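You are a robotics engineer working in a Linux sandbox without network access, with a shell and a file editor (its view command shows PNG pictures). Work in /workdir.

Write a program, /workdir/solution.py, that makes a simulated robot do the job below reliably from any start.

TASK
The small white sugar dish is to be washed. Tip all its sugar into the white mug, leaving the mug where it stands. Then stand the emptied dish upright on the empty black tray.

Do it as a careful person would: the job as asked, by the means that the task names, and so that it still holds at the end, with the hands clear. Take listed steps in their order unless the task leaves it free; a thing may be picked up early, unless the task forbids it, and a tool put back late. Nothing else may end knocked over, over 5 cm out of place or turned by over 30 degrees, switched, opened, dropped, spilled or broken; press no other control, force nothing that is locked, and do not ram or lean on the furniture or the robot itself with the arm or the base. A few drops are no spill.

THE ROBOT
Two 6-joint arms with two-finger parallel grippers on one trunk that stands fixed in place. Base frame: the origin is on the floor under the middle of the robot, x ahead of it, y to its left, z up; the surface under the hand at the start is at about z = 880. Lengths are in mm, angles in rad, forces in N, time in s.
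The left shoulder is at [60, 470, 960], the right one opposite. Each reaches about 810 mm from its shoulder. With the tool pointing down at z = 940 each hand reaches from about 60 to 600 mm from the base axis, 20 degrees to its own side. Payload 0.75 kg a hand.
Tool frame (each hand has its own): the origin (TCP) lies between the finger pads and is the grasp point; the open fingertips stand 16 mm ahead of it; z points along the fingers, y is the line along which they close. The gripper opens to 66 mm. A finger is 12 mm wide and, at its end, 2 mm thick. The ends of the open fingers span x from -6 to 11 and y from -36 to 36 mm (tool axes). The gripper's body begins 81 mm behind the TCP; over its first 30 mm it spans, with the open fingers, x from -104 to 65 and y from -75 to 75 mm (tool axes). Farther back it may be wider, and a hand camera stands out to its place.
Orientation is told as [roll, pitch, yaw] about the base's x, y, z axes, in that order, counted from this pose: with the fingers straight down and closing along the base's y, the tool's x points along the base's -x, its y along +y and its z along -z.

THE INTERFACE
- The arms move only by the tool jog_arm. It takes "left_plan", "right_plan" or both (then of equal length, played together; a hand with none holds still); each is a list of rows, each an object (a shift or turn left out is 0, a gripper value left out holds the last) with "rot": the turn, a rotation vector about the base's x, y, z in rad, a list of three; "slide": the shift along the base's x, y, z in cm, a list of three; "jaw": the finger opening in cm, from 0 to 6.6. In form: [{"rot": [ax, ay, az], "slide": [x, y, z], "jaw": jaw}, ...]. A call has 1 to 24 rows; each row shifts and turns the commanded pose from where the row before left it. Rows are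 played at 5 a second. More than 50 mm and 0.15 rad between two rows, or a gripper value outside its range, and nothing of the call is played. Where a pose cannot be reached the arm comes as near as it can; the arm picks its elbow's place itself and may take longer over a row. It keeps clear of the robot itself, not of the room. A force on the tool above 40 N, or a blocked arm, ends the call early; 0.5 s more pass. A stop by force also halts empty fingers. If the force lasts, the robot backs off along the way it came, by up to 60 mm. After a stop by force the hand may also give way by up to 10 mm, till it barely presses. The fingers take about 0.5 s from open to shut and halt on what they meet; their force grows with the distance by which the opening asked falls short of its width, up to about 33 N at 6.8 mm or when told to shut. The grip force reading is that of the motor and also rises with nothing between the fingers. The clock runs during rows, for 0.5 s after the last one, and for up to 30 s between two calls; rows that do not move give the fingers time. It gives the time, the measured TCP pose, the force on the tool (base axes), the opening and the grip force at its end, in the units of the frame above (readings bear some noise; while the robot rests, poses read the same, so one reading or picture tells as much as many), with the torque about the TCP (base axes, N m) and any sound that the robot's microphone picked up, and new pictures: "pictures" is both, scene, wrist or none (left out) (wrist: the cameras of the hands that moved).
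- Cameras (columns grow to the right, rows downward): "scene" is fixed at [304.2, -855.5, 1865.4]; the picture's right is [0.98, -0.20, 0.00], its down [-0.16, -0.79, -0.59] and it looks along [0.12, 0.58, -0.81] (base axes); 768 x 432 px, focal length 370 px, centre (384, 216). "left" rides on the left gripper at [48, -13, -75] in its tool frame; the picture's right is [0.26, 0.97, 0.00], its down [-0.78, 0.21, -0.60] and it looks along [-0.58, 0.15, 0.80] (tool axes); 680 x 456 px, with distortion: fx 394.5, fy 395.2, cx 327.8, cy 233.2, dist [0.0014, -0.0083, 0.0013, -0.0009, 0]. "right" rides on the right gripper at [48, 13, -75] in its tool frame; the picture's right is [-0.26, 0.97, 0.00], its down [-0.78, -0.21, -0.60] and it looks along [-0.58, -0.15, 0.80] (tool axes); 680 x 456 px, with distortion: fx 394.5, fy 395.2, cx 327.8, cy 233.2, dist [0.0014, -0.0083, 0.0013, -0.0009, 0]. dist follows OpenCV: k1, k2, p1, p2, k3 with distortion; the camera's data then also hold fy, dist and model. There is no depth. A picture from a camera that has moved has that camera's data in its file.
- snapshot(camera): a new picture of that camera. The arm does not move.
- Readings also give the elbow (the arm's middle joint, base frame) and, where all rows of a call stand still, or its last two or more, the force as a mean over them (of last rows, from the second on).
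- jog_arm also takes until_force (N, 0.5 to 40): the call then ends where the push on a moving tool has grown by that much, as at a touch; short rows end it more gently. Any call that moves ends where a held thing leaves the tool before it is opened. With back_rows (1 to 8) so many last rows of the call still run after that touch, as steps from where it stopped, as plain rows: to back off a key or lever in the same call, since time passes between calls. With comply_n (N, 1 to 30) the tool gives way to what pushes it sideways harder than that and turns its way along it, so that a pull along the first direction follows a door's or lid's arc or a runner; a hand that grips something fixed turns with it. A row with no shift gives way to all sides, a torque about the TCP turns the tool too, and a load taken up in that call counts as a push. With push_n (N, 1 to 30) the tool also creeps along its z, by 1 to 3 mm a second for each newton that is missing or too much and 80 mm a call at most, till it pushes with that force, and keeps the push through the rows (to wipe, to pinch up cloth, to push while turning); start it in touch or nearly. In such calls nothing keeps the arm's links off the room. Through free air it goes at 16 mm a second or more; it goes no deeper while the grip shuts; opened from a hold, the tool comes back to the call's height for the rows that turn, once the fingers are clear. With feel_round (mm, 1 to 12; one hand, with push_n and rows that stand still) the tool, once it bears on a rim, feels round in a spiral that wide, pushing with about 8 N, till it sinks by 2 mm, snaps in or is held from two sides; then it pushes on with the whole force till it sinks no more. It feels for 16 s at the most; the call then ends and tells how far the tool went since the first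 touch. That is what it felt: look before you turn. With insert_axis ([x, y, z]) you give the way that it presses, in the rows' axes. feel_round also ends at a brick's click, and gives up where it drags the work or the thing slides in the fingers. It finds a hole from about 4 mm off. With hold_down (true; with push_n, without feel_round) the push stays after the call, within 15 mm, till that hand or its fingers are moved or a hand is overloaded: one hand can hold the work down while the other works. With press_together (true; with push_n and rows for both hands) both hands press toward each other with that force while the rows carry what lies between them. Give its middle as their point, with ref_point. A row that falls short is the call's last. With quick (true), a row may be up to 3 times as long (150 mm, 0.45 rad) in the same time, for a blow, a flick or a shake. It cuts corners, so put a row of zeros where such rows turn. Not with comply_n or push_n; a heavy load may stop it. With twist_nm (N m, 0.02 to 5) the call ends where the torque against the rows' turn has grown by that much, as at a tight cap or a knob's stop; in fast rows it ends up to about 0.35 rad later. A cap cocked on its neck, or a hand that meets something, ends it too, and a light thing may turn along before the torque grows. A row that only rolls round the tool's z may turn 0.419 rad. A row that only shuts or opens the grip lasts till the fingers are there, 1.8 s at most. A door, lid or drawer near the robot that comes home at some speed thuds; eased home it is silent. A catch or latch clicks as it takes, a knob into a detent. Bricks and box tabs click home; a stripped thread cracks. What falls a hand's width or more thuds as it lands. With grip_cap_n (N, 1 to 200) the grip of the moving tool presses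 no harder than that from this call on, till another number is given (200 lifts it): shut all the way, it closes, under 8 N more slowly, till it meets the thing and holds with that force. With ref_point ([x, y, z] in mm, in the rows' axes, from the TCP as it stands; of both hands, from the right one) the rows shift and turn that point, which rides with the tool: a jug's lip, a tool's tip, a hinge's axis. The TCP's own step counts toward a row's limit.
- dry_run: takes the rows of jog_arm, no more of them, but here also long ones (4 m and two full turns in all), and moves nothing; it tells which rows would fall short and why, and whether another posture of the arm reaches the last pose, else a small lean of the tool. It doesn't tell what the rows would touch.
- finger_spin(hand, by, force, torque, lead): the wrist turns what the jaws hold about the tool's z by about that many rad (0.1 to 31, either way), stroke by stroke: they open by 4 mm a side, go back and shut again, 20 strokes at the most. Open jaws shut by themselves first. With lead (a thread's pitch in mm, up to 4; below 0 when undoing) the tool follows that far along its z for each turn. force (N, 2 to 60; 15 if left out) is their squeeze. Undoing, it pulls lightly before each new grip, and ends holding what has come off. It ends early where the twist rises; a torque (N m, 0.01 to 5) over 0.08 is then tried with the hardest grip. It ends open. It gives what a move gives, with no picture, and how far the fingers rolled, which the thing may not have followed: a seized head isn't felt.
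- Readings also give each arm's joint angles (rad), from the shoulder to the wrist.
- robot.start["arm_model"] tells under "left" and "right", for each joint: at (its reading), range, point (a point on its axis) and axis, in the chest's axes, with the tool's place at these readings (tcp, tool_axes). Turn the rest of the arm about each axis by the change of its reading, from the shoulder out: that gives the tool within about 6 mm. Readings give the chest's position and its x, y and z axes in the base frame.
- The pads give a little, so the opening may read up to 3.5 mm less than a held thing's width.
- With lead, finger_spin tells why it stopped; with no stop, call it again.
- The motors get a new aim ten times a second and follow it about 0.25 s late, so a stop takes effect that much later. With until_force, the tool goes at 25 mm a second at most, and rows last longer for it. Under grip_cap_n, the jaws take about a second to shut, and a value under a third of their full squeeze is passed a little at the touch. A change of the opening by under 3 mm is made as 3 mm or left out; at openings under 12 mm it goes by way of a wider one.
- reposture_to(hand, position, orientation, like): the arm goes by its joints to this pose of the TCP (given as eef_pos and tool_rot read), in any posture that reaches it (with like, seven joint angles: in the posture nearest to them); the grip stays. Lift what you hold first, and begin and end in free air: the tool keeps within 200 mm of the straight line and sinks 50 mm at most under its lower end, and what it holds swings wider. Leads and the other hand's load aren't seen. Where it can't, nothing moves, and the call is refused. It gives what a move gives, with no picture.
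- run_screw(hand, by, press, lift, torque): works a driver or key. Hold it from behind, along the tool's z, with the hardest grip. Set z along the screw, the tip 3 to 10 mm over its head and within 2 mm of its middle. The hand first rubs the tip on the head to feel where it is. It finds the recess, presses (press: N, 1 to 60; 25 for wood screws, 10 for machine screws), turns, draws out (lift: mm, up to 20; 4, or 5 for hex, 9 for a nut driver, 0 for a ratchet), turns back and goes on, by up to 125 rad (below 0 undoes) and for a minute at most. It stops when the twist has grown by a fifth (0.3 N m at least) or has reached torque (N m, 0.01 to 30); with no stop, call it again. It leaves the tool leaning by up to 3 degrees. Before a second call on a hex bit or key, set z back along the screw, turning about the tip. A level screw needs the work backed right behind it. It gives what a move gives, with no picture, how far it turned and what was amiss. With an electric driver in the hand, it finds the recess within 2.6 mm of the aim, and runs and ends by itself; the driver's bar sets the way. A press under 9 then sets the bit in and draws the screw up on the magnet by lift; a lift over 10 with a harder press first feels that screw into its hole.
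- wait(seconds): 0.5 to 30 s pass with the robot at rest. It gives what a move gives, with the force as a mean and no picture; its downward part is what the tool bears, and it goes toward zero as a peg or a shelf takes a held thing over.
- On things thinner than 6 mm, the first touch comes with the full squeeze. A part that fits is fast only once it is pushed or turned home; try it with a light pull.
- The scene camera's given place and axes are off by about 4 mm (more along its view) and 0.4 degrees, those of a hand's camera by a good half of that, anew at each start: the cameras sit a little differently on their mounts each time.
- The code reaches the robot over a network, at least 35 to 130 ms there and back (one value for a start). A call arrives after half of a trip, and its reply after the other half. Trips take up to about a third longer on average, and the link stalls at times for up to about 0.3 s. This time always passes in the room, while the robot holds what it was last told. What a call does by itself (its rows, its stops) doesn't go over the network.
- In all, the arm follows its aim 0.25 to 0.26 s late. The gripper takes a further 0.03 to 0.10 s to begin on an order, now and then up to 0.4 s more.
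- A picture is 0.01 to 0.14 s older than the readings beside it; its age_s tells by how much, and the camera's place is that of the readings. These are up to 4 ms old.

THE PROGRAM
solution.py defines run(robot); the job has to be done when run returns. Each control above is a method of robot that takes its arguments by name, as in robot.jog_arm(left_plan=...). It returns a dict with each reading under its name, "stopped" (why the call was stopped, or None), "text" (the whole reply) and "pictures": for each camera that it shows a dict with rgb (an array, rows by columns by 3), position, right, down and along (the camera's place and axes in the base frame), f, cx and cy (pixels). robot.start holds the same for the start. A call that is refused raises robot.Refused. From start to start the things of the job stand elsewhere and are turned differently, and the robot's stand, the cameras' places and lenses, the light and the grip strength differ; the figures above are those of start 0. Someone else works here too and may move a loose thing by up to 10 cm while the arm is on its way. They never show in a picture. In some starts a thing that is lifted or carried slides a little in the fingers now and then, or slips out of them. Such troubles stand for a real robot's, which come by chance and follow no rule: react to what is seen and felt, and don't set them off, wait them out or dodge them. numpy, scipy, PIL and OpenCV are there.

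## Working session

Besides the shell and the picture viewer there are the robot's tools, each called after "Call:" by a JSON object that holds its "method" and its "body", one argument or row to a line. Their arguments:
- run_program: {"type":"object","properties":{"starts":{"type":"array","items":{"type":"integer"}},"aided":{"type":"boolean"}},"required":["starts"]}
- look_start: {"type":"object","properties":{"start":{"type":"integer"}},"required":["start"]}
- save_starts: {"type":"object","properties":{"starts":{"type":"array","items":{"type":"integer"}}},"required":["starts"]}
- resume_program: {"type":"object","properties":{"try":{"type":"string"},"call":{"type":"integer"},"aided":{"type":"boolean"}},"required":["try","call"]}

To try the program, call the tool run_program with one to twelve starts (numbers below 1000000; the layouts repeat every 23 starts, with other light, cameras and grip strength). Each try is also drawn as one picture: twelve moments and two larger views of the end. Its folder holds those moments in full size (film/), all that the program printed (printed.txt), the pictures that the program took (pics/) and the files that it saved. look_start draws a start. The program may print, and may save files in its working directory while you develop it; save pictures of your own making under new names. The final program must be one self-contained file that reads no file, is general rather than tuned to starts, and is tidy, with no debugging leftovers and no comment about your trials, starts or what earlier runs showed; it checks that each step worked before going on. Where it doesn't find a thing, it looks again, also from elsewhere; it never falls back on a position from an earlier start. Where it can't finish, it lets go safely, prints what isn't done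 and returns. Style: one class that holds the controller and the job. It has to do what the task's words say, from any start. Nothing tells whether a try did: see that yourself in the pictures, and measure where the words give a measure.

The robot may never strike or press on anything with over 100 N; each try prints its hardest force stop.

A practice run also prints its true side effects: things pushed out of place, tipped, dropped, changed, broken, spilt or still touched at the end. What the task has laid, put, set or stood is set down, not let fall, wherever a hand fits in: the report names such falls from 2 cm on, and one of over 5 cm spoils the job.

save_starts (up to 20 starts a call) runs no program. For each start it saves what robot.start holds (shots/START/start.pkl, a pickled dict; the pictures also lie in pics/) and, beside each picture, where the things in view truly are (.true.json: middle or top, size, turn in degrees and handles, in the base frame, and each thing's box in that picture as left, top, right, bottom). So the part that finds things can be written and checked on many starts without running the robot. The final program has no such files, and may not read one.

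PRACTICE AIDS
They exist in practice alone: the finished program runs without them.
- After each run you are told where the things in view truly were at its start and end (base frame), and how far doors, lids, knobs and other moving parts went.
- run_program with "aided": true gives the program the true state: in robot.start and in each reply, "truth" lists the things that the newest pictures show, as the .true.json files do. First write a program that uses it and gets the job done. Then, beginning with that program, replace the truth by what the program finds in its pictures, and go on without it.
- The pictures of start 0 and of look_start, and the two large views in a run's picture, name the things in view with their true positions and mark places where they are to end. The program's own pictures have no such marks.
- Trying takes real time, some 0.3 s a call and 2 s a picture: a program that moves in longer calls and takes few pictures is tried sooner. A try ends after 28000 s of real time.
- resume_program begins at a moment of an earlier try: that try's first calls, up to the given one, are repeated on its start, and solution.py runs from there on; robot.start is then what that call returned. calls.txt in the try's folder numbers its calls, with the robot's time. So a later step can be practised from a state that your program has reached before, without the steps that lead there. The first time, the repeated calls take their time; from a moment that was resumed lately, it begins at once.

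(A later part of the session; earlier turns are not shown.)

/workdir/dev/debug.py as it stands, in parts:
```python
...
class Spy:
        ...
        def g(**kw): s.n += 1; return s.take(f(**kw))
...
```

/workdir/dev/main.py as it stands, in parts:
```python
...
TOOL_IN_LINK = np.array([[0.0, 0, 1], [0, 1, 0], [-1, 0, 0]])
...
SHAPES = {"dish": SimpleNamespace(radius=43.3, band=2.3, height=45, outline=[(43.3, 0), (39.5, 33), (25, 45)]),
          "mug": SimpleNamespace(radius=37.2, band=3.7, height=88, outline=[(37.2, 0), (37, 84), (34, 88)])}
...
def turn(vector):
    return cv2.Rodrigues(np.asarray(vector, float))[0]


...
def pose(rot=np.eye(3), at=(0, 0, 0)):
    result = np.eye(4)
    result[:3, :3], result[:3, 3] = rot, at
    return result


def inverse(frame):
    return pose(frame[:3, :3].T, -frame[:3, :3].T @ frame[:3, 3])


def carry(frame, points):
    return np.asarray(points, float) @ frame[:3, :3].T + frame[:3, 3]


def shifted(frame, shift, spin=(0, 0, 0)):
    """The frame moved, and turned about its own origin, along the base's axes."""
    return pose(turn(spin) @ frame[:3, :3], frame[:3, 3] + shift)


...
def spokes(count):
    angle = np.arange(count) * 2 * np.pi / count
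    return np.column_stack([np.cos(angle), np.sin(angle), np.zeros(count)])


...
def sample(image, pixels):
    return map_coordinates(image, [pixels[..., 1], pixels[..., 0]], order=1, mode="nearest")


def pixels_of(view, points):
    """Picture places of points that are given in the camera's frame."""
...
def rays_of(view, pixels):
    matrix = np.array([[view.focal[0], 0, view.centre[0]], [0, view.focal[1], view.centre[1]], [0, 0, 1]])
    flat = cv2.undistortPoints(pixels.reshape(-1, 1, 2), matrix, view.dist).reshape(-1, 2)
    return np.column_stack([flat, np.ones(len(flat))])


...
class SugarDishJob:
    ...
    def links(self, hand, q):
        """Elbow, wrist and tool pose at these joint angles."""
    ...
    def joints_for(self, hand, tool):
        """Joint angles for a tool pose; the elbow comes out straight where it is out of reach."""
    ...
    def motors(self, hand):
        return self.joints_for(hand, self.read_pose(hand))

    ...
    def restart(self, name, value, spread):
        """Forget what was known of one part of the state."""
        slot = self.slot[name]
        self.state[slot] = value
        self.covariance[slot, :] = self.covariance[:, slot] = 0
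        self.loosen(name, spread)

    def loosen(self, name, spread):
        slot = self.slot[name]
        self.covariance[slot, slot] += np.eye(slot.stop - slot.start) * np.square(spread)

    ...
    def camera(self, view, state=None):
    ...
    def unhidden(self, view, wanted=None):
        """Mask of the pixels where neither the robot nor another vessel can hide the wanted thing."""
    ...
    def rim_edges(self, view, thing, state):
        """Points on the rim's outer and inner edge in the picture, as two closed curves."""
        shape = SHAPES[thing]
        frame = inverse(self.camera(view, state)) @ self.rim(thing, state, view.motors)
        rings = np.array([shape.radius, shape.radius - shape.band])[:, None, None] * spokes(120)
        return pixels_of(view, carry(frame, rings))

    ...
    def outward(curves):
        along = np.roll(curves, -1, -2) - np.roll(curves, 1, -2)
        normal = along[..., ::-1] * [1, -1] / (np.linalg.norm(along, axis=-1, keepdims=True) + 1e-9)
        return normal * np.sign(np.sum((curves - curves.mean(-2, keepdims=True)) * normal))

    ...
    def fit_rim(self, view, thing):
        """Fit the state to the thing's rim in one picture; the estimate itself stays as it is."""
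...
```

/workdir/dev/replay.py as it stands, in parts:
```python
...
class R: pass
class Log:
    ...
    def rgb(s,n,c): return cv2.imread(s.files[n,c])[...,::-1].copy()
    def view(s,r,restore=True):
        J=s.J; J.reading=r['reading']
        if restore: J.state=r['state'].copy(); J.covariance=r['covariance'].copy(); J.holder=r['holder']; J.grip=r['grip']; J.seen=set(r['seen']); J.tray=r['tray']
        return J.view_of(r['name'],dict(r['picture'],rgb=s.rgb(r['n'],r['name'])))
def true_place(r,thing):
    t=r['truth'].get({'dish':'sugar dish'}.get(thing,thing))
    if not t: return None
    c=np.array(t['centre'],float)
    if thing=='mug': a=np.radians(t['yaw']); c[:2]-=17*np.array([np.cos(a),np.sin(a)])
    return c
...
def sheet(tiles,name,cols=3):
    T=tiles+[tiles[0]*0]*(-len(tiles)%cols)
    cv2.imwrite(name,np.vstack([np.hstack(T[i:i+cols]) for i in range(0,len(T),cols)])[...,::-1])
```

```bash
cd /workdir && cat > dev/ba2.py <<'EOF'
from replay import *
from scipy.optimize import least_squares
from scipy.sparse import lil_matrix, diags, identity
from scipy.optimize._numdiff import approx_derivative, group_columns
from scipy.sparse.linalg import spsolve
d=sys.argv[1]; L=Log(d); J=L.J
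recs=[r for r in L.rec if r['n']>0 and r['name']=='right']
# sequential EKF with known places and loose per-view errors to get the rim edges
tr={th:true_place(L.rec[0],th) for th in ('mug','dish')}
for r in recs:
    for th in tr:
        if tr[th] is None: tr[th]=true_place(r,th)
print(tr)
J.seen={'mug','dish'}
for th in tr: J.restart(th,[*tr[th][:2],0],[.4,.4,.3])
J.restart('table',[0],[0.5]); J.loosen('right',[0,0,0,.05,.03,0])
V=[];rims=[];P0=[]
for i,r in enumerate(recs):
    v=L.view(r,False); V.append(v); J.loosen('right',[.003,.004,.004,.006,.006,.006])
    tag=''
    for k,th in enumerate(('dish','mug')):
        f=J.fit_rim(v,th)
        if f: tag+=f' {th} m{f.match:.2f} s{f.shown:.2f} u{f.surprise:.1f}'
        if f and f.match>0.55 and f.shown>0.4 and f.surprise<5:
            J.state,J.covariance=f.state,f.covariance
            clear=J.unhidden(v,th); curves=J.rim_edges(v,th,J.state); normal=J.outward(curves); off=np.arange(-13,13.1,.25)
            prof=sample(v.grey,curves[:,:,None]+off[:,None]*normal[:,:,None]); rise=4*gaussian_filter1d(prof,3,axis=2,order=1)*np.array([-1,1])[:,None,None]
            peak=(rise>=np.roll(rise,1,2))&(rise>=np.roll(rise,-1,2)); rise=rise*peak*(np.abs(off)<=2)
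            found=curves+off[rise.argmax(2)][...,None]*normal; w=(sample(clear,curves)>.99)*np.clip((rise.max(2)/(sample(v.grey,found)+20)-.01)/.02,0,1)
            rims.append((i,k,th,found[:,::2],normal[:,::2],w[:,::2]))
    P0.append(J.camera(v)); print(r['n'],tag,J.state[:6]*1000)
n=len(V); sift=cv2.SIFT_create(1500,contrastThreshold=0.015); F=[]
for v in V:
    k,dd=sift.detectAndCompute(v.grey.astype(np.uint8),cv2.erode(J.unhidden(v).astype(np.uint8),np.ones((15,15)))); F.append((np.array([p.pt for p in k]),dd))
par={}
def find(a):
    while par.setdefault(a,a)!=a: a=par[a]
    return a
bf=cv2.BFMatcher(); K=np.array([[V[0].focal[0],0,V[0].centre[0]],[0,V[0].focal[1],V[0].centre[1]],[0,0,1]])
for i in range(n):
    for j in range(i):
        m=[a for a,b in bf.knnMatch(F[i][1],F[j][1],k=2) if a.distance<0.65*b.distance]
        if len(m)<12: continue
        a=F[i][0][[x.queryIdx for x in m]]; b=F[j][0][[x.trainIdx for x in m]]
        E,ok=cv2.findEssentialMat(a,b,K,cv2.RANSAC,0.999,0.8)
        if ok is None: continue
        for x,o in zip(m,ok.ravel()):
            if o: par[find((i,x.queryIdx))]=find((j,x.trainIdx))
T={}
for a in list(par): T.setdefault(find(a),[]).append(a)
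T=[t for t in T.values() if len(t)>=4 and len({a[0] for a in t})==len(t)]
XX=[];obs=[]
proj=lambda i,C,p: pixels_of(V[i],carry(inverse(C),p))
for t in T:
    A=np.zeros((3,3));b=np.zeros(3)
    for i,k in t:
        dd=P0[i][:3,:3]@rays_of(V[i],F[i][0][k])[0]; dd/=np.linalg.norm(dd); P=np.eye(3)-np.outer(dd,dd); A+=P; b+=P@P0[i][:3,3]
    if np.linalg.eigvalsh(A)[0]/len(t)<0.0004: continue
    x=np.linalg.solve(A,b)
    if max(np.linalg.norm(proj(i,P0[i],x)-F[i][0][k]) for i,k in t)>12 or x[2]>1100: continue
    obs+=[(i,len(XX),*F[i][0][k]) for i,k in t]; XX.append(x)
XX=np.array(XX); obs=np.array(obs); ci=obs[:,0].astype(int); pi=obs[:,1].astype(int); print(len(XX),len(obs),len(rims))
G=7  # dish ro, ri, mug ro, ri, dish z, mug z, unused
def cam(x,i): return shifted(P0[i],x[6*i:6*i+3],x[6*i+3:6*i+6]/300)
def res(x):
    P=x[6*n+G:].reshape(-1,3); g=x[6*n:6*n+G]; o=np.zeros((len(obs),2)); C=[cam(x,i) for i in range(n)]
    for i in range(n): s=ci==i; o[s]=proj(i,C[i],P[pi[s]])-obs[s,2:]
    out=[o.ravel()]
    for i,k,th,found,normal,w in rims:
        sh=SHAPES[th]; R=np.array([sh.radius,sh.radius-sh.band])+g[2*k:2*k+2]
        pts=R[:,None,None]*spokes(120)[::2]+np.r_[tr[th][:2],880+sh.height+g[4+k]]
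        out.append((((proj(i,C[i],pts)-found)*normal).sum(-1)*w).ravel())
    return np.concatenate(out+[x[:6*n]/100,g/[50,50,50,50,0.01,50,1]])
x=np.r_[np.zeros(6*n+G),XX.ravel()]; S=lil_matrix((len(res(x)),len(x)),dtype=int)
for a in range(len(obs)): S[2*a:2*a+2,6*ci[a]:6*ci[a]+6]=1; S[2*a:2*a+2,6*n+G+3*pi[a]:6*n+G+3+3*pi[a]]=1
b=2*len(obs)
for i,k,*_ in rims: S[b:b+120,6*i:6*i+6]=1; S[b:b+120,6*n:6*n+G]=1; b+=120
for a in range(6*n+G): S[b+a,a]=1
grp=group_columns(S)
for it in range(16):
    f=res(x); sc=max(0.6,8*0.65**it); w=1/(1+(f/sc)**2); Jm=approx_derivative(res,x,method='2-point',abs_step=1e-4,f0=f,sparsity=(S,grp))
    H=Jm.T@diags(w)@Jm; x=x-spsolve((H+1e-5*identity(len(x))).tocsc(),Jm.T@(w*f))
np.set_printoptions(precision=2)
print('median res',np.median(np.abs(res(x)[:2*len(obs)])),'shape',x[6*n:6*n+6]); P=x[6*n+G:].reshape(-1,3); z=P[:,2]; print('table z',np.median(z[np.abs(z-880)<5]),np.sum(np.abs(z-880)<5))
out=[]
for i,r in enumerate(recs):
    C=cam(x,i); q=V[i].motors['right']; q1=J.joints_for('right',C@inverse(J.arms['right'].lens)); cnt=(ci==i).sum(); nr=sum(a[0]==i for a in rims)
    out.append(dict(q=q,C=C,cnt=cnt,nr=nr,reading=r['reading'])); print(r['n'],cnt,nr,q,((q1-q)*1000).round(0))
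pickle.dump(out,open(L.d+'/ba.pkl','wb'))
EOF
cd dev; (python ba2.py 009_start1 > /tmp/b1.txt 2>&1 &) ; python ba2.py 009_start5 > /tmp/b5.txt 2>&1; python ba2.py 009_start18 > /tmp/b18.txt 2>&1; cat /tmp/b1.txt /tmp/b5.txt /tmp/b18.txt
```

```text
{'mug': array([ 383.3, -167. ,  924. ]), 'dish': array([386., -11., 903.])}
3  dish m0.57 s0.52 u1.2 mug m0.98 s1.00 u2.6 [  4.3  20.2  -0.6  -6.3 -33.4 123.4]
5  dish m0.68 s0.92 u1.7 mug m0.87 s0.42 u4.1 [  6.3  11.2  -5.4 -15.  -10.9 139.9]
7  dish m0.79 s0.30 u1.3 mug m0.84 s1.00 u1.7 [  7.4  13.2  -1.9  -9.1  -8.1 137.4]
9  dish m0.34 s0.25 u5.8 mug m0.99 s1.00 u1.5 [  4.7  12.9  -7.1 -12.3 -10.5 139.9]
11  dish m0.69 s1.00 u0.6 mug m1.00 s0.27 u1.4 [  5.2  12.   -5.4 -15.8  -9.8 139.8]
13  dish m0.81 s1.00 u1.6 mug m0.93 s0.98 u1.1 [  9.    6.6   2.7  -7.6 -14.7 137.9]
15  dish m0.86 s1.00 u0.6 mug m0.99 s1.00 u1.0 [ 10.1   2.9   8.5  -7.3 -16.1 138.1]
17  dish m0.81 s1.00 u1.1 [  6.9   1.4   8.1 -10.  -16.4 137.6]
19  dish m0.79 s0.80 u0.5 mug m0.98 s1.00 u0.6 [  6.4   0.6  11.5  -8.2 -20.8 135.1]
21  dish m0.77 s1.00 u0.7 mug m0.99 s1.00 u0.7 [  9.8  -0.3  14.1  -7.8 -21.5 134.2]
23  dish m0.72 s0.94 u1.2 mug m0.76 s0.12 u2.2 [  8.8  -0.6  14.8 -14.3 -24.9 133.2]
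25  dish m0.82 s1.00 u1.2 mug m0.97 s1.00 u0.4 [  9.7  -2.7  15.9  -7.7 -23.8 129. ]
27  dish m0.89 s0.64 u1.2 mug m0.98 s1.00 u1.3 [  8.   -0.1  13.  -10.1 -22.8 136.2]
29  dish m0.78 s1.00 u0.8 mug m0.92 s0.15 u1.8 [  9.6  -0.2  11.3  -8.5 -24.  136.1]
32  mug m1.00 s1.00 u1.2 [  7.7  -0.1   8.5 -11.9 -15.3 134.2]
34  dish m0.05 s0.16 u2.7 mug m0.93 s1.00 u0.6 [  8.   -1.4   9.4  -8.9 -14.3 133.3]
37  dish m0.86 s1.00 u0.6 mug m1.00 s0.10 u0.1 [  8.    0.2   6.7 -10.  -15.8 132.6]
39  dish m0.79 s1.00 u0.8 mug m1.00 s1.00 u0.8 [  5.9  -1.3   4.8 -10.7 -12.7 134.4]
41  dish m0.77 s0.57 u0.8 mug m0.91 s1.00 u1.0 [  6.6  -1.6   4.8  -5.8  -9.9 133.1]
43  dish m0.65 s1.00 u0.8 [  6.1  -0.5   5.9  -9.3  -8.7 134. ]
45  dish m0.59 s0.24 u0.6 mug m0.89 s1.00 u0.5 [  6.3  -0.9   6.6  -6.9 -11.4 133.4]
47  dish m0.79 s1.00 u0.3 mug m0.97 s1.00 u0.9 [  9.    1.8   4.2  -8.5 -14.2 130.9]
49  dish m0.80 s1.00 u1.1 [  6.5   2.7   2.7 -12.3 -15.1 129.8]
51  dish m0.72 s0.72 u0.4 mug m0.97 s1.00 u1.5 [  6.5   0.1   0.3 -10.2 -11.3 130.3]
53  mug m0.89 s1.00 u0.6 [  7.4   1.6   1.6 -10.   -9.4 130.9]
55  dish m0.72 s1.00 u0.6 mug m0.91 s0.23 u1.9 [  8.6   1.1   1.5 -11.4 -12.  128.9]
57  dish m0.89 s1.00 u0.5 mug m0.92 s1.00 u1.0 [  8.3   0.2   2.4 -10.6 -11.2 135.5]
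59  dish m0.88 s1.00 u0.5 mug m0.88 s1.00 u1.0 [  7.6  -0.8   2.6  -7.7 -10.1 133.8]
61  dish m0.81 s1.00 u0.5 [  7.3  -0.1   3.2 -10.2  -9.4 133.7]
63  dish m0.90 s1.00 u0.4 mug m0.89 s1.00 u0.4 [  7.4  -0.2   4.2  -8.5 -11.9 136. ]
45 230 45
median res 0.190329129120812 shape [ 0.78  0.14  0.6   0.44 -0.   -0.59]
table z 881.1243403780863 2
3 17 2 [ 0.77 -0.43  1.97 -0.08  1.13 -0.39] [ 22.  17.  -4. -23. -22. 157.]
5 4 2 [0.95 0.42 1.05 0.03 1.52 0.43] [  3.   7.   7. -13. -30. 130.]
7 1 1 [ 0.68  0.42  0.79  0.07  2.09 -0.19] [-15. -51. 109.  21. -94. 127.]
9 11 1 [ 0.95 -0.18  1.75 -0.25  1.29  0.27] [  4.  15.  -7. -13. -18. 139.]
11 7 1 [0.97 0.3  1.13 0.03 1.48 0.63] [ 11.  24. -29. -26.   5. 135.]
13 10 2 [ 0.62 -0.    1.53  0.08  1.43 -0.99] [ 20.   4.  10. -12. -28. 149.]
15 11 2 [ 0.52  0.06  1.37  0.14  1.56 -1.74] [ 22. -14.  36. -11. -38. 148.]
17 4 1 [ 0.76  0.47  1.05  0.28  1.52 -0.72] [ 17.   9.  -4. -16. -21. 140.]
19 13 2 [ 0.79 -0.02  1.45 -0.13  1.56 -0.56] [ 14.   9.   7. -11. -25. 148.]
21 9 2 [ 0.49 -0.03  1.46  0.17  1.54 -1.4 ] [ 23.  -8.  27. -11. -37. 147.]
23 15 1 [ 0.89  0.38  1.14  0.08  1.43 -0.12] [ 12.  17. -13. -18. -16. 139.]
25 9 2 [ 0.44  0.05  1.48  0.33  1.52 -1.  ] [ 18.   2.  11.  -8. -29. 142.]
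27 0 2 [ 0.73 -0.23  1.7  -0.11  1.17 -2.51] [ 28. -13.  38. -32. -33. 164.]
29 10 1 [ 0.7   0.2   1.52  0.36  1.04 -1.81] [ 25.   2.   7. -21. -28. 155.]
32 5 1 [ 1.05  0.05  1.38 -0.28  1.57  1.33] [ -1.  10.  -2. -14.  -9. 132.]
34 12 1 [0.76 0.22 1.07 0.01 1.88 0.22] [  5.   4.  11.  -9. -26. 135.]
37 6 1 [ 0.72  0.08  1.6   0.29  0.94 -2.46] [ 24.  -5.  26. -21. -39. 153.]
39 14 2 [ 1.38  0.04  1.7  -0.86  1.63 -0.42] [  3.  20.  -8.  -9. -12. 146.]
41 10 2 [ 1.01  0.27  1.1  -0.38  1.9  -0.22] [  5.   8.   7.  -6. -22. 144.]
43 0 1 [ 1.29  0.58  0.95 -0.68  1.66 -1.03] [ 10. -20.  61. -17. -58. 137.]
45 1 1 [ 0.73  0.33  0.98  0.    1.93 -0.14] [ -8. -25.  60.  12. -65. 133.]
47 8 2 [ 0.62 -0.27  1.73  0.02  1.28 -1.4 ] [ 28.   2.  13. -20. -26. 158.]
49 6 1 [ 0.98  0.01  1.75 -0.22  0.84 -1.14] [ 22.  18.  -8. -32. -13. 164.]
51 8 2 [ 1.29  0.07  1.7  -0.78  1.53  0.12] [  1.  22. -16. -12. -10. 139.]
53 7 1 [0.76 0.14 1.21 0.05 1.69 1.03] [  3.   7.   7. -17. -18. 132.]
55 11 1 [ 0.79  0.14  1.54  0.26  1.1  -0.44] [ 14.  16. -11. -14. -21. 140.]
57 1 2 [ 1.06 -0.08  1.71 -0.56  1.31 -1.21] [ 17.  14.   2. -15. -11. 158.]
59 11 2 [ 0.99  0.18  1.23 -0.38  1.78 -0.51] [  8.  11.   3.  -7. -19. 147.]
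61 9 1 [ 0.76  0.34  1.27  0.23  1.25 -1.73] [ 21.  -1.  15. -17. -29. 153.]
63 0 2 [ 1.01 -0.04  1.55 -0.47  1.44 -1.38] [ 18.   6.  16. -15. -20. 161.]
numpy/_core/fromnumeric.py:3860: RuntimeWarning: Mean of empty slice.
  return _methods._mean(a, axis=axis, dtype=dtype,
numpy/_core/_methods.py:144: RuntimeWarning: invalid value encountered in scalar divide
  ret = ret.dtype.type(ret / rcount)
{'mug': array([ 434.4, -136.2,  924. ]), 'dish': array([470., 189., 903.])}
3  dish m0.28 s1.00 u4.9 mug m0.99 s1.00 u1.3 [-1.9  6.   3.3 36.3  8.9 68.3]
5  dish m0.53 s1.00 u3.5 mug m1.00 s1.00 u2.6 [-18.9  -0.8   2.1  59.2   4.1  18.5]
7  dish m0.57 s1.00 u2.9 mug m1.00 s1.00 u2.5 [-34.7   6.7  -2.2  84.8  15.  -48.9]
9  dish m0.60 s0.42 u0.3 mug m0.95 s1.00 u1.8 [-34.1  -0.8   5.4  83.7  10.5 -49.8]
11  dish m0.43 s0.29 u0.3 mug m0.99 s1.00 u0.8 [-33.1   1.7   3.3  84.2   9.8 -50.5]
13  mug m0.99 s1.00 u1.5 [-35.7   2.1   3.4  77.8   8.5 -49.4]
16  dish m0.55 s1.00 u0.8 mug m1.00 s1.00 u1.0 [-33.5   2.5   2.   81.5  12.6 -47.9]
18  dish m0.62 s1.00 u0.3 mug m0.95 s1.00 u1.1 [-35.3  -0.3   2.1  82.3  13.3 -49.6]
20  dish m0.53 s1.00 u0.3 mug m1.00 s1.00 u0.6 [-34.    0.9   1.3  82.3  13.5 -47. ]
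22  mug m1.00 s1.00 u0.9 [-35.3   4.2  -2.8  80.5  16.1 -47.7]
24  dish m0.69 s0.45 u0.7 mug m0.97 s1.00 u1.2 [-34.   -1.2  -0.1  79.9  14.1 -51.3]
27  dish m0.74 s1.00 u0.8 [-33.9  -0.    1.8  82.4  16.2 -49.9]
29  dish m0.62 s0.11 u0.8 mug m0.93 s1.00 u1.0 [-34.    2.7  -0.6  79.   13.2 -48.9]
31  dish m0.52 s0.53 u0.4 mug m0.99 s1.00 u0.7 [-34.3   2.9   0.9  76.4  15.7 -48.7]
33  dish m0.61 s1.00 u0.9 [-32.5   0.4   4.5  77.5  14.8 -45.3]
35  dish m0.74 s0.42 u0.6 mug m0.99 s1.00 u1.5 [-33.1  -6.    8.4  77.3  11.5 -47.6]
37  dish m0.53 s1.00 u0.2 mug m0.93 s1.00 u0.8 [-31.5  -4.7   8.8  78.5   8.1 -46.4]
39  dish m0.46 s0.80 u0.3 mug m1.00 s1.00 u1.0 [-32.1  -1.3   5.   80.4  10.2 -41.4]
42  mug m0.99 s1.00 u0.9 [-31.6   2.3   2.4  78.7   8.8 -44.7]
44  dish m0.56 s1.00 u0.5 mug m1.00 s1.00 u0.7 [-30.9   0.4   0.3  79.8  13.7 -44.2]
46  dish m1.00 s0.36 u0.4 mug m1.00 s1.00 u0.4 [-30.2   0.6  -0.9  80.3  12.6 -43.7]
49  dish m0.72 s1.00 u1.0 [-32.3   1.7   2.1  79.2  14.  -46. ]
52  mug m0.94 s1.00 u0.8 [-30.3   0.6   1.5  76.3  11.5 -45.9]
21 92 29
median res 0.17548015746253043 shape [ 0.71 -0.22  0.64  0.43 -0.    2.73]
table z nan 0
3 3 1 [ 0.8  -0.05  1.61 -0.09  1.21 -0.01] [-36.  -6.   2.  77.  19. -49.]
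5 1 1 [ 0.45  0.1   1.48  0.35  1.29 -1.54] [-43.  14. -29.  82.  42. -42.]
7 0 2 [ 0.43  0.37  1.05  0.36  1.66 -1.5 ] [-40.  30. -59.  83.  57. -36.]
9 2 2 [ 0.83  0.17  1.35 -0.16  1.39 -0.08] [-35.  -7.   1.  75.  21. -51.]
11 1 1 [ 0.63 -0.12  1.67  0.16  1.16 -0.23] [-38.  -4.  -3.  80.  24. -45.]
13 8 1 [ 1.12  0.07  1.53 -0.5   1.28  1.39] [-30. -16.  23.  72.   1. -43.]
16 0 1 [ 0.56  0.18  1.23  0.16  1.54 -1.08] [-42.  20. -42.  83.  51. -50.]
18 3 2 [ 0.78  0.34  1.02 -0.11  1.7  -0.41] [-38.   2. -16.  77.  32. -53.]
20 0 1 [ 0.41  0.29  1.08  0.34  1.69 -1.19] [-40.  27. -54.  82.  55. -39.]
22 2 1 [ 0.8  -0.3   1.94 -0.33  0.81 -1.73] [-46.   8. -27.  98.  36. -75.]
24 3 2 [ 1.02  0.38  1.07 -0.45  1.71 -0.01] [-32. -12.  12.  68.  11. -51.]
27 0 1 [ 0.82  0.74  0.8   0.44  0.84 -2.69] [-46.  42. -86.  94.  79. -61.]
29 0 1 [ 0.76  0.12  1.25 -0.18  1.41 -1.94] [-37.  49. -92.  79.  83. -55.]
31 14 1 [ 1.17  0.07  1.74 -0.86  1.22 -0.33] [-39. -11.   5.  75.  14. -61.]
33 0 1 [ 1.18  0.62  1.07 -0.76  0.77 -1.17] [ -59.  -24.   35.  127.  -37. -120.]
35 17 2 [ 1.23  0.25  1.3  -0.78  1.66 -0.62] [-34. -11.  10.  68.  10. -55.]
37 0 1 [ 0.62  0.45  0.71  0.05  1.94 -1.11] [-36.  48. -99.  77.  77. -43.]
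39 2 1 [ 0.44 -0.03  1.69  0.38  1.05 -1.97] [-45.  14. -31.  82.  44. -44.]
42 17 1 [ 0.89 -0.2   1.8  -0.14  0.95  1.29] [-27.  -7.   7.  72.  13. -42.]
44 2 2 [ 0.65  0.25  1.2   0.1   1.54 -0.47] [-38.   4. -20.  78.  37. -48.]
46 3 1 [0.56 0.32 1.06 0.31 1.67 0.36] [-24.   4. -26.  66.  38. -32.]
49 0 1 [ 0.96  0.68  0.79 -0.03  0.95 -1.81] [ -56.   21.  -41.  133.   41. -121.]
52 14 1 [ 0.82  0.35  1.04 -0.08  1.61  0.77] [-27.  -8.   3.  70.  19. -46.]
{'mug': array([ 427.3, -150. ,  924. ]), 'dish': array([459.,   5., 903.])}
3  dish m0.71 s0.85 u1.2 mug m1.00 s1.00 u2.3 [ -2.6  -5.8   8.8  44.9 -42.1 -22.2]
5  dish m0.82 s1.00 u1.6 [ -5.8  -2.3  11.5  43.4 -40.2 -23. ]
7  dish m0.73 s1.00 u1.2 mug m0.95 s1.00 u2.9 [ -9.6 -12.3  16.7  48.5 -36.6 -26.9]
9  dish m0.93 s0.45 u0.8 mug m0.68 s1.00 u1.4 [-12.  -12.8  18.9  47.3 -36.3 -24.1]
11  dish m0.86 s1.00 u1.8 [ -6.8 -11.9  18.2  50.1 -41.9 -25.2]
13  dish m0.77 s1.00 u0.4 mug m1.00 s1.00 u1.1 [ -4.6 -10.7  12.7  47.3 -40.6 -28.8]
15  dish m0.89 s1.00 u0.8 mug m0.90 s1.00 u1.7 [ -5.6 -10.3  11.4  49.6 -34.3 -23.6]
17  dish m0.79 s1.00 u0.8 [ -4.6 -10.4  13.9  47.3 -36.6 -25.4]
19  dish m0.72 s0.82 u1.1 mug m1.00 s1.00 u1.7 [ -7.9 -10.4   8.5  43.7 -37.6 -31.4]
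21  dish m0.72 s0.69 u0.4 mug m1.00 s1.00 u0.3 [ -6.6  -9.5   8.6  44.2 -39.  -32.4]
23  dish m0.79 s1.00 u0.9 [ -6.4  -8.2  11.9  43.9 -38.2 -33.3]
25  dish m0.89 s1.00 u0.5 mug m0.91 s1.00 u1.7 [ -6.3 -11.1  13.6  46.9 -38.8 -25.1]
27  dish m0.92 s1.00 u0.8 mug m0.89 s1.00 u1.2 [ -5.1  -9.8  14.7  51.7 -37.9 -20.1]
29  dish m0.77 s1.00 u1.5 [ -4.  -12.   19.2  47.9 -33.7 -22.4]
31  dish m0.97 s0.66 u1.2 mug m0.94 s1.00 u1.0 [ -0.9 -11.3  18.   50.2 -39.1 -15.8]
33  dish m0.77 s1.00 u1.1 mug m0.97 s1.00 u2.0 [ -6.  -10.4  16.2  45.5 -38.8 -24.8]
35  dish m0.83 s1.00 u1.5 [ -3.7 -13.   21.   45.1 -34.3 -27.6]
37  dish m0.93 s1.00 u1.4 mug m0.93 s1.00 u0.6 [ -4.6 -14.5  21.9  44.  -43.6 -23.7]
39  dish m0.70 s1.00 u0.8 mug m1.00 s1.00 u2.6 [ -0.8  -5.7   8.   40.  -38.1 -25.1]
41  dish m0.78 s1.00 u2.0 [  0.5  -4.3   9.7  42.7 -26.5 -21.2]
43  dish m0.66 s0.69 u1.7 mug m0.99 s1.00 u2.0 [ -5.3  -9.9   7.7  40.5 -31.1 -29.4]
45  dish m0.77 s1.00 u0.5 mug m1.00 s1.00 u1.3 [ -2.1  -9.9   5.5  39.3 -31.7 -21.6]
47  dish m0.83 s1.00 u1.7 [ -1.2  -7.3  10.2  41.8 -26.4 -22.6]
49  dish m0.76 s1.00 u1.4 mug m1.00 s1.00 u0.9 [ -1.7  -7.9   4.6  40.  -31.1 -25.2]
51  dish m0.96 s0.44 u0.7 mug m0.95 s1.00 u1.4 [ -2.1  -6.7   6.5  44.1 -26.5 -20.2]
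53  dish m0.76 s1.00 u0.8 [ -1.3  -7.5  10.4  42.7 -26.  -20.4]
55  dish m0.72 s1.00 u1.3 mug m0.99 s1.00 u0.9 [ -4.1 -10.4  10.2  40.7 -33.3 -23.3]
57  dish m0.93 s0.81 u0.6 mug m0.96 s1.00 u1.4 [ -3.7 -12.2  14.   44.7 -33.1 -18.3]
59  dish m0.78 s1.00 u0.9 [ -2.1 -10.3  16.9  43.3 -35.  -18.5]
62  dish m0.91 s0.40 u0.5 mug m1.00 s1.00 u2.0 [ -3.4 -18.6  22.1  43.1 -39.2 -25.3]
105 604 50
median res 0.18323281603801433 shape [ 1.06  0.35  1.07  0.9  -0.    0.49]
table z 881.6006387259084 9
3 58 2 [ 0.75 -0.27  1.83 -0.09  1.11 -0.4 ] [  7. -24.  16.  30. -31.  -7.]
5 13 1 [ 1.04  0.57  0.87 -0.26  1.49  0.31] [ -1. -32.  57.  40. -65. -14.]
7 11 2 [ 0.29  0.34  1.14  0.52  1.72 -1.46] [-15. -27.  31.  45. -38. -35.]
9 4 2 [0.67 0.39 0.87 0.13 1.84 0.59] [ -1. -32.  45.  34. -53. -21.]
11 28 1 [ 0.9   0.36  1.15 -0.09  1.31 -0.45] [  2. -23.  35.  36. -51. -14.]
13 38 2 [ 0.55 -0.1   1.58  0.15  1.3  -1.  ] [ -4. -27.  20.  40. -34. -21.]
15 17 2 [ 0.8   0.34  0.95 -0.16  1.85 -0.51] [  2. -30.  41.  41. -48. -14.]
17 22 1 [ 0.73  0.45  1.1   0.2   1.25 -1.  ] [ -3. -27.  41.  42. -55. -24.]
19 68 2 [ 0.49  0.02  1.58  0.36  1.28 -0.49] [ -8. -26.  22.  41. -39. -25.]
21 39 2 [ 0.74 -0.17  1.75 -0.04  1.12 -0.18] [  4. -24.  18.  32. -34. -11.]
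23 51 1 [ 0.75  0.38  1.23  0.22  1.19 -0.4 ] [ -1. -25.  37.  38. -55. -22.]
25 19 2 [ 0.79  0.31  1.07 -0.13  1.71 -0.36] [  1. -28.  37.  39. -48. -15.]
27 22 2 [ 0.95  0.39  0.91 -0.39  1.89 -0.58] [  5. -28.  44.  41. -47.  -6.]
29 0 1 [ 0.72  0.63  0.79  0.2   1.44 -1.68] [-13. -16.  31.  62. -40. -80.]
31 14 2 [ 0.95  0.14  1.32 -0.47  1.47 -1.43] [  9. -21.  27.  35. -32.  -7.]
33 13 2 [ 0.59  0.44  0.81  0.13  1.94 -0.66] [ -6. -30.  41.  43. -47. -24.]
35 0 1 [ 0.61  0.49  1.01  0.35  1.28 -2.34] [-11. -24.  44.  58. -50. -57.]
37 25 2 [ 0.83  0.3   1.11 -0.19  1.66 -0.29] [  1. -26.  36.  39. -48. -13.]
39 33 2 [ 1.01 -0.28  1.97 -0.61  1.   -0.57] [ 17. -20.  15.  28. -17.  -1.]
41 10 1 [ 1.12  0.6   0.93 -0.59  1.43 -1.09] [  3. -33.  65.  36. -64.   2.]
43 32 2 [ 0.59  0.24  1.1   0.18  1.71 -0.11] [ -2. -28.  30.  38. -44. -22.]
45 12 2 [ 0.48  0.13  1.39  0.26  1.43 -1.39] [ -8. -26.  24.  43. -37. -26.]
47 0 1 [ 0.86  0.34  1.13 -0.12  1.13 -2.48] [ -2. -41.  72.  41. -77. -20.]
49 57 2 [ 0.74 -0.12  1.65 -0.08  1.21 -0.58] [  4. -25.  19.  34. -34. -12.]
51 0 2 [ 0.74  0.36  1.   -0.14  1.7  -1.65] [ -3. -24.  32.  46. -38. -18.]
53 0 1 [ 0.94  0.43  1.15 -0.26  1.09 -2.03] [  1. -27.  48.  36. -56.  -2.]
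55 7 2 [ 0.34  0.27  1.14  0.4   1.68 -1.49] [-13. -27.  28.  45. -37. -32.]
57 0 2 [ 0.72  0.06  1.43 -0.09  1.23 -2.74] [ -0. -25.  26.  37. -34. -16.]
59 11 1 [ 1.13  0.35  1.35 -0.67  1.11 -0.91] [  5. -18.  35.  31. -45.  -1.]
62 0 2 [ 1.06  0.03  1.6  -0.49  1.21  1.4 ] [  6. -22.  28.  29. -36.  -7.]
```

```bash
cd /workdir/dev && python - <<'EOF'
s=open('ba2.py').read()
head=s[:s.index('n=len(V); sift')]
head=head.replace("print(r['n'],tag,J.state[:6]*1000)","pass")
head+='''
for v in V: v.rgb=v.grey=v.log=v.robot=None
pickle.dump(dict(V=V,rims=rims,tr=tr,recs=[r['reading'] for r in recs],state=J.state),open(L.d+'/rims.pkl','wb'))
'''
open('ba3.py','w').write(head)
EOF
for d in 1 5 18; do python ba3.py 009_start$d; done
cat > ba4.py <<'EOF'
from replay import *
from scipy.optimize import least_squares
np.set_printoptions(precision=2)
def torques(J,q):
    # gravity lever sums per joint (normalised to about 1 at full stretch)
    def height(q):
        e,w,t=J.links('right',q); s=J.arms['right'].shoulder
        return 1.0*(s[2]+e[2])/2+0.8*(e[2]+w[2])/2+1.2*(w[2]+t[2,3])/2+0.1*(t@J.arms['right'].lens)[2,3]
    return np.array([(height(q)-height(q+d*1e-4))/1e-4 for d in np.eye(6)])/np.array([1,800,500,110,110,5])
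for d in ('009_start1','009_start5','009_start18'):
    L=Log(d); J=L.J; D=pickle.load(open(L.d+'/rims.pkl','rb')); V,rims,tr=D['V'],D['rims'],D['tr']; n=len(V)
    Q=np.array([v.motors['right'] for v in V]); TQ=np.array([torques(J,q) for q in Q]); dQ=np.sign(np.diff(Q,axis=0,prepend=Q[:1]))
    for name,use in (('const',(0,0,0)),('flex',(1,0,0)),('flex+sign',(1,1,0)),('flex+sign+dir',(1,1,1))):
        def res(x,parts=False):
            out=[]; C=[J.links('right',Q[i]+(x[:6]+x[6:12]*TQ[i]*use[0]+x[12:18]*np.tanh(TQ[i]*15)*use[1]+x[18:24]*dQ[i]*use[2])/1000)[2]@J.arms['right'].lens@pose(turn(x[27:30]/1000),x[24:27]) for i in range(n)]
            g=x[30:]
            for i,k,th,found,normal,w in rims:
                sh=SHAPES[th]; R=np.array([sh.radius,sh.radius-sh.band])+g[2*k:2*k+2]
                pts=R[:,None,None]*spokes(120)[::2]+np.r_[tr[th][:2]+g[6+2*k:8+2*k],880+sh.height+g[4+k]]
                out.append((((pixels_of(V[i],carry(inverse(C[i]),pts))-found)*normal).sum(-1)*w).ravel())
            if parts: return out
            return np.concatenate(out+[x[:6]/30,x[6:24]/5,x[24:27]*2,x[27:30],g*[.1,.1,.1,.1,3,3,8,8,8,8]])
        x=np.zeros(40); x[:6]=D['state'][:6]*1000
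        x=least_squares(res,x,loss='soft_l1',f_scale=1.5,max_nfev=12).x
        r=res(x,True); per=np.array([np.sqrt(np.sum(np.minimum(a,5)**2)/np.sum(b[-1]**2)) for a,b in zip(r,rims)])
        print(d,name,'median rms px %.2f p90 %.2f'%(np.median(per),np.percentile(per,90)),'c',x[:6].round(),'k',x[6:12].round(),'b',x[12:18].round(1),'dir',x[18:24].round(1),'\n    mount',x[24:30],'shape',x[30:])
EOF
python ba4.py
```

```text
{'mug': array([ 383.3, -167. ,  924. ]), 'dish': array([386., -11., 903.])}
{'mug': array([ 434.4, -136.2,  924. ]), 'dish': array([470., 189., 903.])}
{'mug': array([ 427.3, -150. ,  924. ]), 'dish': array([459.,   5., 903.])}
009_start1 const median rms px 0.48 p90 0.83 c [  6.   7. -12. -11.   1. 129.] k [-0. -0. -0.  0.  0. -0.] b [-0. -0.  0.  0.  0. -0.] dir [-0. -0. -0. -0.  0. -0.] 
    mount [ 1.2   0.66  5.66 -3.89  0.89 -0.67] shape [0.72 0.3  0.67 0.5  1.34 0.95 0.18 0.57 1.85 0.51]
009_start1 flex median rms px 0.48 p90 0.82 c [  6.   4. -19. -11.   2. 128.] k [-0.  2.  6.  1. -1. -4.] b [-0.  0.  0. -0. -0.  0.] dir [-0.  0.  0.  0.  0. -0.] 
    mount [ 1.29  0.74  5.78 -3.08  0.07 -0.04] shape [0.7  0.28 0.67 0.5  1.42 1.25 0.09 0.27 1.68 0.18]
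009_start1 flex+sign median rms px 0.48 p90 0.82 c [  6.   3. -14. -11.   2. 128.] k [-0.  2.  5.  1. -1. -2.] b [-0.   0.6 -3.7 -0.1 -0.1 -0.7] dir [-0.  0. -0.  0. -0.  0.] 
    mount [ 1.28  0.78  5.78 -2.84  0.06 -0.04] shape [0.7  0.28 0.67 0.5  1.27 1.11 0.07 0.25 1.67 0.16]
009_start1 flex+sign+dir median rms px 0.48 p90 0.81 c [  6.   3. -12. -11.   2. 128.] k [ 0.  2.  4.  2.  0. -3.] b [-0.   0.8 -4.8 -0.1 -0.1 -0.8] dir [ 0.1  0.1  0.1 -0.1  0.   0.4] 
    mount [ 1.34  0.74  5.83 -2.67 -0.48  0.28] shape [0.72 0.3  0.68 0.51 1.08 0.98 0.08 0.29 1.68 0.15]
009_start5 const median rms px 0.45 p90 0.65 c [-34.  -4.   8.  83.  13. -38.] k [-0. -0.  0. -0.  0.  0.] b [ 0. -0. -0.  0.  0.  0.] dir [-0.  0.  0.  0. -0. -0.] 
    mount [-1.57 -2.27 -2.59 -4.16  1.1   0.68] shape [ 0.88  0.03  0.76  0.54 -0.4  -1.01  0.47 -0.12 -2.67 -0.47]
009_start5 flex median rms px 0.44 p90 0.66 c [-33.  -6.  -1.  83.  14. -39.] k [-0.  2.  8. -2. -3. -2.] b [-0. -0. -0.  0. -0. -0.] dir [-0.  0.  0. -0. -0. -0.] 
    mount [-1.53 -1.34 -2.37 -1.14  0.79  0.58] shape [ 0.84 -0.01  0.66  0.45 -0.49  0.06  0.14  0.16 -2.67 -0.16]
009_start5 flex+sign median rms px 0.44 p90 0.64 c [-33.  -5.   0.  83.  14. -39.] k [ 0.  2.  7. -2. -3. -3.] b [-0.  -1.  -0.5  0.1  0.1  0.6] dir [-0. -0.  0.  0.  0.  0.] 
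    mount [-1.5  -1.36 -2.39 -1.18  0.68  0.56] shape [ 0.81 -0.03  0.66  0.46 -0.55 -0.08  0.15 -0.04 -2.7  -0.2 ]
009_start5 flex+sign+dir median rms px 0.42 p90 0.58 c [-33.  -7.   0.  83.  14. -39.] k [ 0.  3.  6. -2. -3. -3.] b [ 0.  -0.2 -0.   0.4  0.1  0.5] dir [ 0.  -0.3 -0.1  0.3 -0.2  0.2] 
    mount [-1.52 -1.38 -2.14 -0.84  0.63  0.6 ] shape [ 0.83 -0.02  0.64  0.44 -0.48  0.04  0.16  0.17 -2.61 -0.12]
009_start18 const median rms px 0.44 p90 0.60 c [  0.   6. -10.  48. -32. -28.] k [ 0.  0. -0. -0.  0.  0.] b [ 0. -0. -0.  0. -0. -0.] dir [ 0. -0.  0. -0. -0. -0.] 
    mount [ 0.19  0.44  1.43 -3.83  0.31  0.17] shape [0.72 0.12 0.66 0.54 1.3  0.79 1.18 8.16 3.6  8.75]
009_start18 flex median rms px 0.44 p90 0.63 c [  1.   2.  -7.  48. -32. -27.] k [-0.  2. -0.  1. -0. -3.] b [ 0.  0.  0.  0. -0.  0.] dir [ 0. -0. -0.  0.  0. -0.] 
    mount [ 0.23  0.48  1.54 -3.38  0.24  0.08] shape [0.69 0.1  0.63 0.52 0.88 0.64 0.6  7.81 2.97 8.4 ]
009_start18 flex+sign median rms px 0.44 p90 0.60 c [  2.  -3.   0.  48. -32. -27.] k [-0.  2.  1.  2.  0. -5.] b [ 0.   5.2 -9.2 -0.1 -0.4  0.3] dir [-0.  0.  0. -0.  0.  0.] 
    mount [ 0.26  0.4   1.65 -3.34  0.07 -0.04] shape [0.68 0.09 0.63 0.52 0.77 0.56 0.19 8.09 2.68 8.66]
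009_start18 flex+sign+dir median rms px 0.43 p90 0.60 c [  1.  -2.  -2.  48. -32. -27.] k [-0.  2.  2.  2.  1. -4.] b [-0.   3.8 -7.5 -0.3 -0.3  0.1] dir [-0.   0.1 -0.1 -0.2  0.1  0. ] 
    mount [ 0.25  0.36  1.74 -3.33  0.15  0.02] shape [0.69 0.1  0.62 0.51 0.76 0.59 0.26 8.03 2.71 8.58]
```

```bash
cd /workdir/dev && cat > ba5.py <<'EOF'
from replay import *
from scipy.optimize import least_squares
np.set_printoptions(precision=2)
def links(J,q,e,hand='right'):
    arm,sign=J.arms[hand],1
    swing=turn([e[3]/1000,e[4]/1000,0])@turn(Z*q[0])
    up=swing@turn(Y*q[1])@turn(Z*e[5]/1000)
    elbow=arm.shoulder+e[:3]+up@turn(Y*arm.crank)@Z*(arm.upper+e[6])
    fore=up@turn(Y*(q[2]-np.pi/2)); wrist=elbow+fore[:,0]*(arm.fore+e[7])
    rot=fore@turn(X*q[3])@turn(Y*q[4])@turn(X*q[5])@TOOL_IN_LINK
    return pose(rot,wrist+rot[:,2]*arm.hand)
for d in ('009_start1','009_start5','009_start18'):
    L=Log(d); J=L.J; D=pickle.load(open(L.d+'/rims.pkl','rb')); V,rims,tr=D['V'],D['rims'],D['tr']; n=len(V)
    print(J.reading['chest position'],J.reading['chest axes'],J.arms['right'].shoulder,J.arms['left'].shoulder,L.rec[0]['truth']['mug'], J.reading['right_joint angles'], J.motors('right'))
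    Q=np.array([v.motors['right'] for v in V])
    for name,use in (('const',[0]*8),('locked',[0,0,0,0,0,1,0,0]),('shift',[1,1,1,0,0,0,0,0]),('tilt',[0,0,0,1,1,0,0,0]),('all',[1]*8)):
        def res(x,parts=False):
            out=[]; C=[links(J,Q[i]+x[:6]/1000,x[6:14]*use)@J.arms['right'].lens@pose(turn(x[17:20]/1000),x[14:17]) for i in range(n)]
            g=x[20:]
            for i,k,th,found,normal,w in rims:
                sh=SHAPES[th]; R=np.array([sh.radius,sh.radius-sh.band])+g[2*k:2*k+2]
                pts=R[:,None,None]*spokes(120)[::2]+np.r_[tr[th][:2]+g[6+2*k:8+2*k],880+sh.height+g[4+k]]
                out.append((((pixels_of(V[i],carry(inverse(C[i]),pts))-found)*normal).sum(-1)*w).ravel())
            if parts: return out
            return np.concatenate(out+[x[:6]/30,x[6:14]/5,x[14:17]*1,x[17:20]/2,g*[.1,.1,.1,.1,3,3,8,8,1,1]])
        x=np.zeros(30); x[:6]=D['state'][:6]*1000
        o=least_squares(res,x,loss='soft_l1',f_scale=1.5,max_nfev=15); x=o.x
        r=res(x,True); per=np.array([np.sqrt(np.sum(np.minimum(a,5)**2)/np.sum(b[-1]**2)) for a,b in zip(r,rims)])
        print(d,name,'cost %.0f median rms px %.2f p90 %.2f'%(o.cost,np.median(per),np.percentile(per,90)),'c',x[:6].round(),'e',x[6:14].round(1),'\n    mount',x[14:20],'shape',x[20:])
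EOF
python ba5.py
```

```text
[0.2, 0.1, 959.9] [[1.0, 0.0, 0.0], [0.0, 1.0, 0.0], [0.0, 0.0, 1.0]] [  60.2 -469.9  959.9] [ 60.2 470.1 959.9] {'name': 'mug', 'centre': [400.0, -170.0, 924.0], 'size': [108.0, 74.0, 88.0], 'yaw': -10.0, 'tilt': 0, 'foot_top_z': [880.0, 968.0], 'handles': [[449.0, -178.0, 931.0]]} [0.623, -0.204, 0.0, 1.25, -0.002, 2.101, 0.618] [ 0.62 -0.21  1.25 -0.    2.1   0.62]
009_start1 const cost 624 median rms px 0.48 p90 0.83 c [  7.   7. -12. -11.   1. 127.] e [-0.  0.  0.  0. -0. -0. -0. -0.] 
    mount [ 1.24  0.65  5.74 -3.8   0.3   0.23] shape [0.72 0.3  0.67 0.5  1.12 0.76 0.16 0.7  1.89 0.64]
009_start1 locked cost 623 median rms px 0.48 p90 0.82 c [  6.   7. -12. -11.   1. 127.] e [-0.   0.  -0.   0.   0.   0.6 -0.  -0. ] 
    mount [ 1.24  0.63  5.74 -3.86  0.29  0.22] shape [0.71 0.29 0.67 0.5  1.11 0.73 0.16 0.68 1.89 0.63]
009_start1 shift cost 607 median rms px 0.47 p90 0.81 c [ -2.   6. -13. -11.   1. 126.] e [-4.   1.9 -1.9  0.   0.  -0.   0.   0. ] 
    mount [ 1.29  0.63  5.73 -3.91 -0.62  1.56] shape [ 0.75  0.33  0.68  0.51  0.26 -0.25 -0.   -0.04  0.37 -0.2 ]
009_start1 tilt cost 620 median rms px 0.48 p90 0.82 c [  7.   9. -12. -11.   1. 128.] e [-0.  -0.  -0.   0.5 -2.7 -0.  -0.   0. ] 
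    mount [ 1.19  0.71  5.76 -3.53  0.49  0.37] shape [0.72 0.29 0.68 0.51 1.53 1.21 0.17 0.78 1.85 0.76]
009_start1 all cost 593 median rms px 0.47 p90 0.78 c [  0.   9. -13. -11.   1. 128.] e [-3.4  0.8 -3.2  3.1 -5.5  0.4  0.3  0.1] 
    mount [ 1.15  0.73  5.81 -3.16  0.66  0.5 ] shape [ 0.8   0.37  0.73  0.56  0.34 -0.31 -0.01  0.    0.57 -0.25]
[-0.1, -0.2, 960.1] [[1.0, -0.0004, 0.0], [0.0004, 1.0, 0.0], [0.0, 0.0, 1.0]] [  59.9 -470.2  960.1] [ 59.9 469.8 960.1] {'name': 'mug', 'centre': [432.0, -153.0, 924.0], 'size': [108.0, 74.0, 88.0], 'yaw': -98.0, 'tilt': 0, 'foot_top_z': [880.0, 968.0], 'handles': [[425.0, -202.0, 931.0]]} [0.857, 0.129, 0.0, 0.857, 0.0, 2.164, 0.855] [ 0.86  0.13  0.86 -0.    2.16  0.86]
009_start5 const cost 339 median rms px 0.45 p90 0.64 c [-33.  -4.   8.  82.  13. -38.] e [ 0. -0. -0.  0.  0.  0. -0. -0.] 
    mount [-1.61 -2.27 -2.52 -4.04  1.14  0.94] shape [ 0.87  0.02  0.75  0.53 -0.62 -1.15  0.08  0.12 -2.86 -0.27]
009_start5 locked cost 334 median rms px 0.46 p90 0.64 c [-35.  -4.   8.  82.  13. -38.] e [ 0.   0.   0.   0.  -0.   2.3  0.   0. ] 
    mount [-1.61 -2.28 -2.41 -3.98  1.22  0.99] shape [ 0.88  0.04  0.73  0.52 -0.41 -1.01  0.09  0.16 -2.96 -0.19]
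009_start5 shift cost 320 median rms px 0.44 p90 0.63 c [-26.  -2.   9.  82.  11. -39.] e [ 4.4 -3.8  3.2 -0.  -0.   0.  -0.   0. ] 
    mount [-1.67 -2.16 -2.25 -2.94  1.4   1.12] shape [ 0.97  0.1   0.73  0.52 -0.31  0.29  0.01  0.02 -0.58 -1.27]
009_start5 tilt cost 309 median rms px 0.41 p90 0.62 c [-33.   2.   8.  83.  12. -39.] e [-0.   0.  -0.   1.6 -9.5  0.  -0.   0. ] 
    mount [-1.68 -1.92 -2.44 -2.45  1.01  2.84] shape [ 0.78 -0.08  0.76  0.55 -0.35 -0.2  -0.    0.15 -3.    0.12]
009_start5 all cost 294 median rms px 0.44 p90 0.61 c [-26.   2.   9.  82.  11. -37.] e [ 6.7 -1.4  1.9  0.1 -7.8  2.1 -1.3 -1.3] 
    mount [-1.79 -1.46 -2.41 -1.91  2.12  1.58] shape [ 0.74 -0.12  0.57  0.37 -0.43  0.41  0.   -0.   -0.4   0.33]
[0.0, 0.1, 959.9] [[1.0, 0.0, 0.0], [0.0, 1.0, 0.0], [0.0, 0.0, 1.0]] [  60.  -469.9  959.9] [ 60.  470.1 959.9] {'name': 'mug', 'centre': [427.0, -133.0, 924.0], 'size': [108.0, 74.0, 88.0], 'yaw': 91.0, 'tilt': 0, 'foot_top_z': [880.0, 968.0], 'handles': [[425.0, -84.0, 931.0]]} [0.639, -0.052, 0.0, 1.087, -0.002, 2.115, 0.635] [ 0.64 -0.05  1.09 -0.    2.12  0.64]
009_start18 const cost 652 median rms px 0.44 p90 0.60 c [  2.   6. -10.  48. -33. -28.] e [-0.  0.  0.  0.  0.  0.  0.  0.] 
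    mount [ 0.16  0.42  1.51 -3.73  0.43  0.15] shape [0.72 0.12 0.66 0.55 1.16 0.66 0.3  9.01 3.04 9.53]
009_start18 locked cost 644 median rms px 0.44 p90 0.60 c [  4.   6. -10.  48. -33. -28.] e [ 0.  0. -0.  0.  0. -2.  0.  0.] 
    mount [ 0.15  0.37  1.47 -3.94  0.42  0.14] shape [0.73 0.13 0.67 0.55 0.96 0.47 0.29 9.   3.04 9.52]
009_start18 shift cost 525 median rms px 0.43 p90 0.60 c [-11.   4. -10.  48. -33. -28.] e [-6.9 -3.1 -1.9 -0.   0.  -0.  -0.  -0. ] 
    mount [ 0.15  0.44  1.49 -3.71  0.4   0.26] shape [ 0.75  0.15  0.68  0.56  0.33 -0.36  0.01  0.51  0.59  1.36]
009_start18 tilt cost 613 median rms px 0.42 p90 0.59 c [  2.   4. -10.  48. -32. -28.] e [ 0.   0.  -0.  -6.8 -2.6  0.  -0.  -0. ] 
    mount [ 0.08  0.39  1.51 -3.98  0.75  0.4 ] shape [0.65 0.05 0.63 0.52 0.4  0.55 0.29 8.82 2.88 9.61]
009_start18 all cost 483 median rms px 0.41 p90 0.58 c [ -9.   5. -10.  49. -33. -28.] e [-6.3 -4.2 -1.8 -4.3 -4.5 -1.2  0.1 -0.1] 
    mount [ 0.04  0.46  1.47 -3.63  0.85  0.48] shape [ 0.72  0.11  0.68  0.56  0.09 -0.08 -0.01 -0.01  0.63  0.97]
```

```bash
cd /workdir/dev && cat > t13.py <<'EOF'
from replay import *
L=Log(sys.argv[1]); J=L.J; T=[]
R=[r for r in L.rec if r['holder']==r['name']]
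print([(r['n'],r['name'],r['stage']) for r in R][:40])
for r in [R[int(i)] for i in sys.argv[2].split(',')]:
    im=L.rgb(r['n'],r['name']); cv2.putText(im,f"{r['n']} {r['truth'].get('sugar dish',{}).get('tilt')}",(5,448),0,0.7,(255,255,0),2); T.append(im)
sheet(T,'/tmp/s.png')
EOF
python t13.py 008_start1 0,1,2,3,5,7,9,11,13
```

```text
[(21, 'right', 'pick'), (25, 'right', 'locate'), (29, 'right', 'locate'), (33, 'right', 'locate'), (37, 'right', 'locate'), (41, 'right', 'locate'), (45, 'right', 'locate'), (49, 'right', 'locate'), (51, 'right', 'locate'), (53, 'right', 'locate'), (55, 'right', 'locate'), (58, 'right', 'locate'), (59, 'right', 'locate'), (65, 'right', 'set_down')]
```

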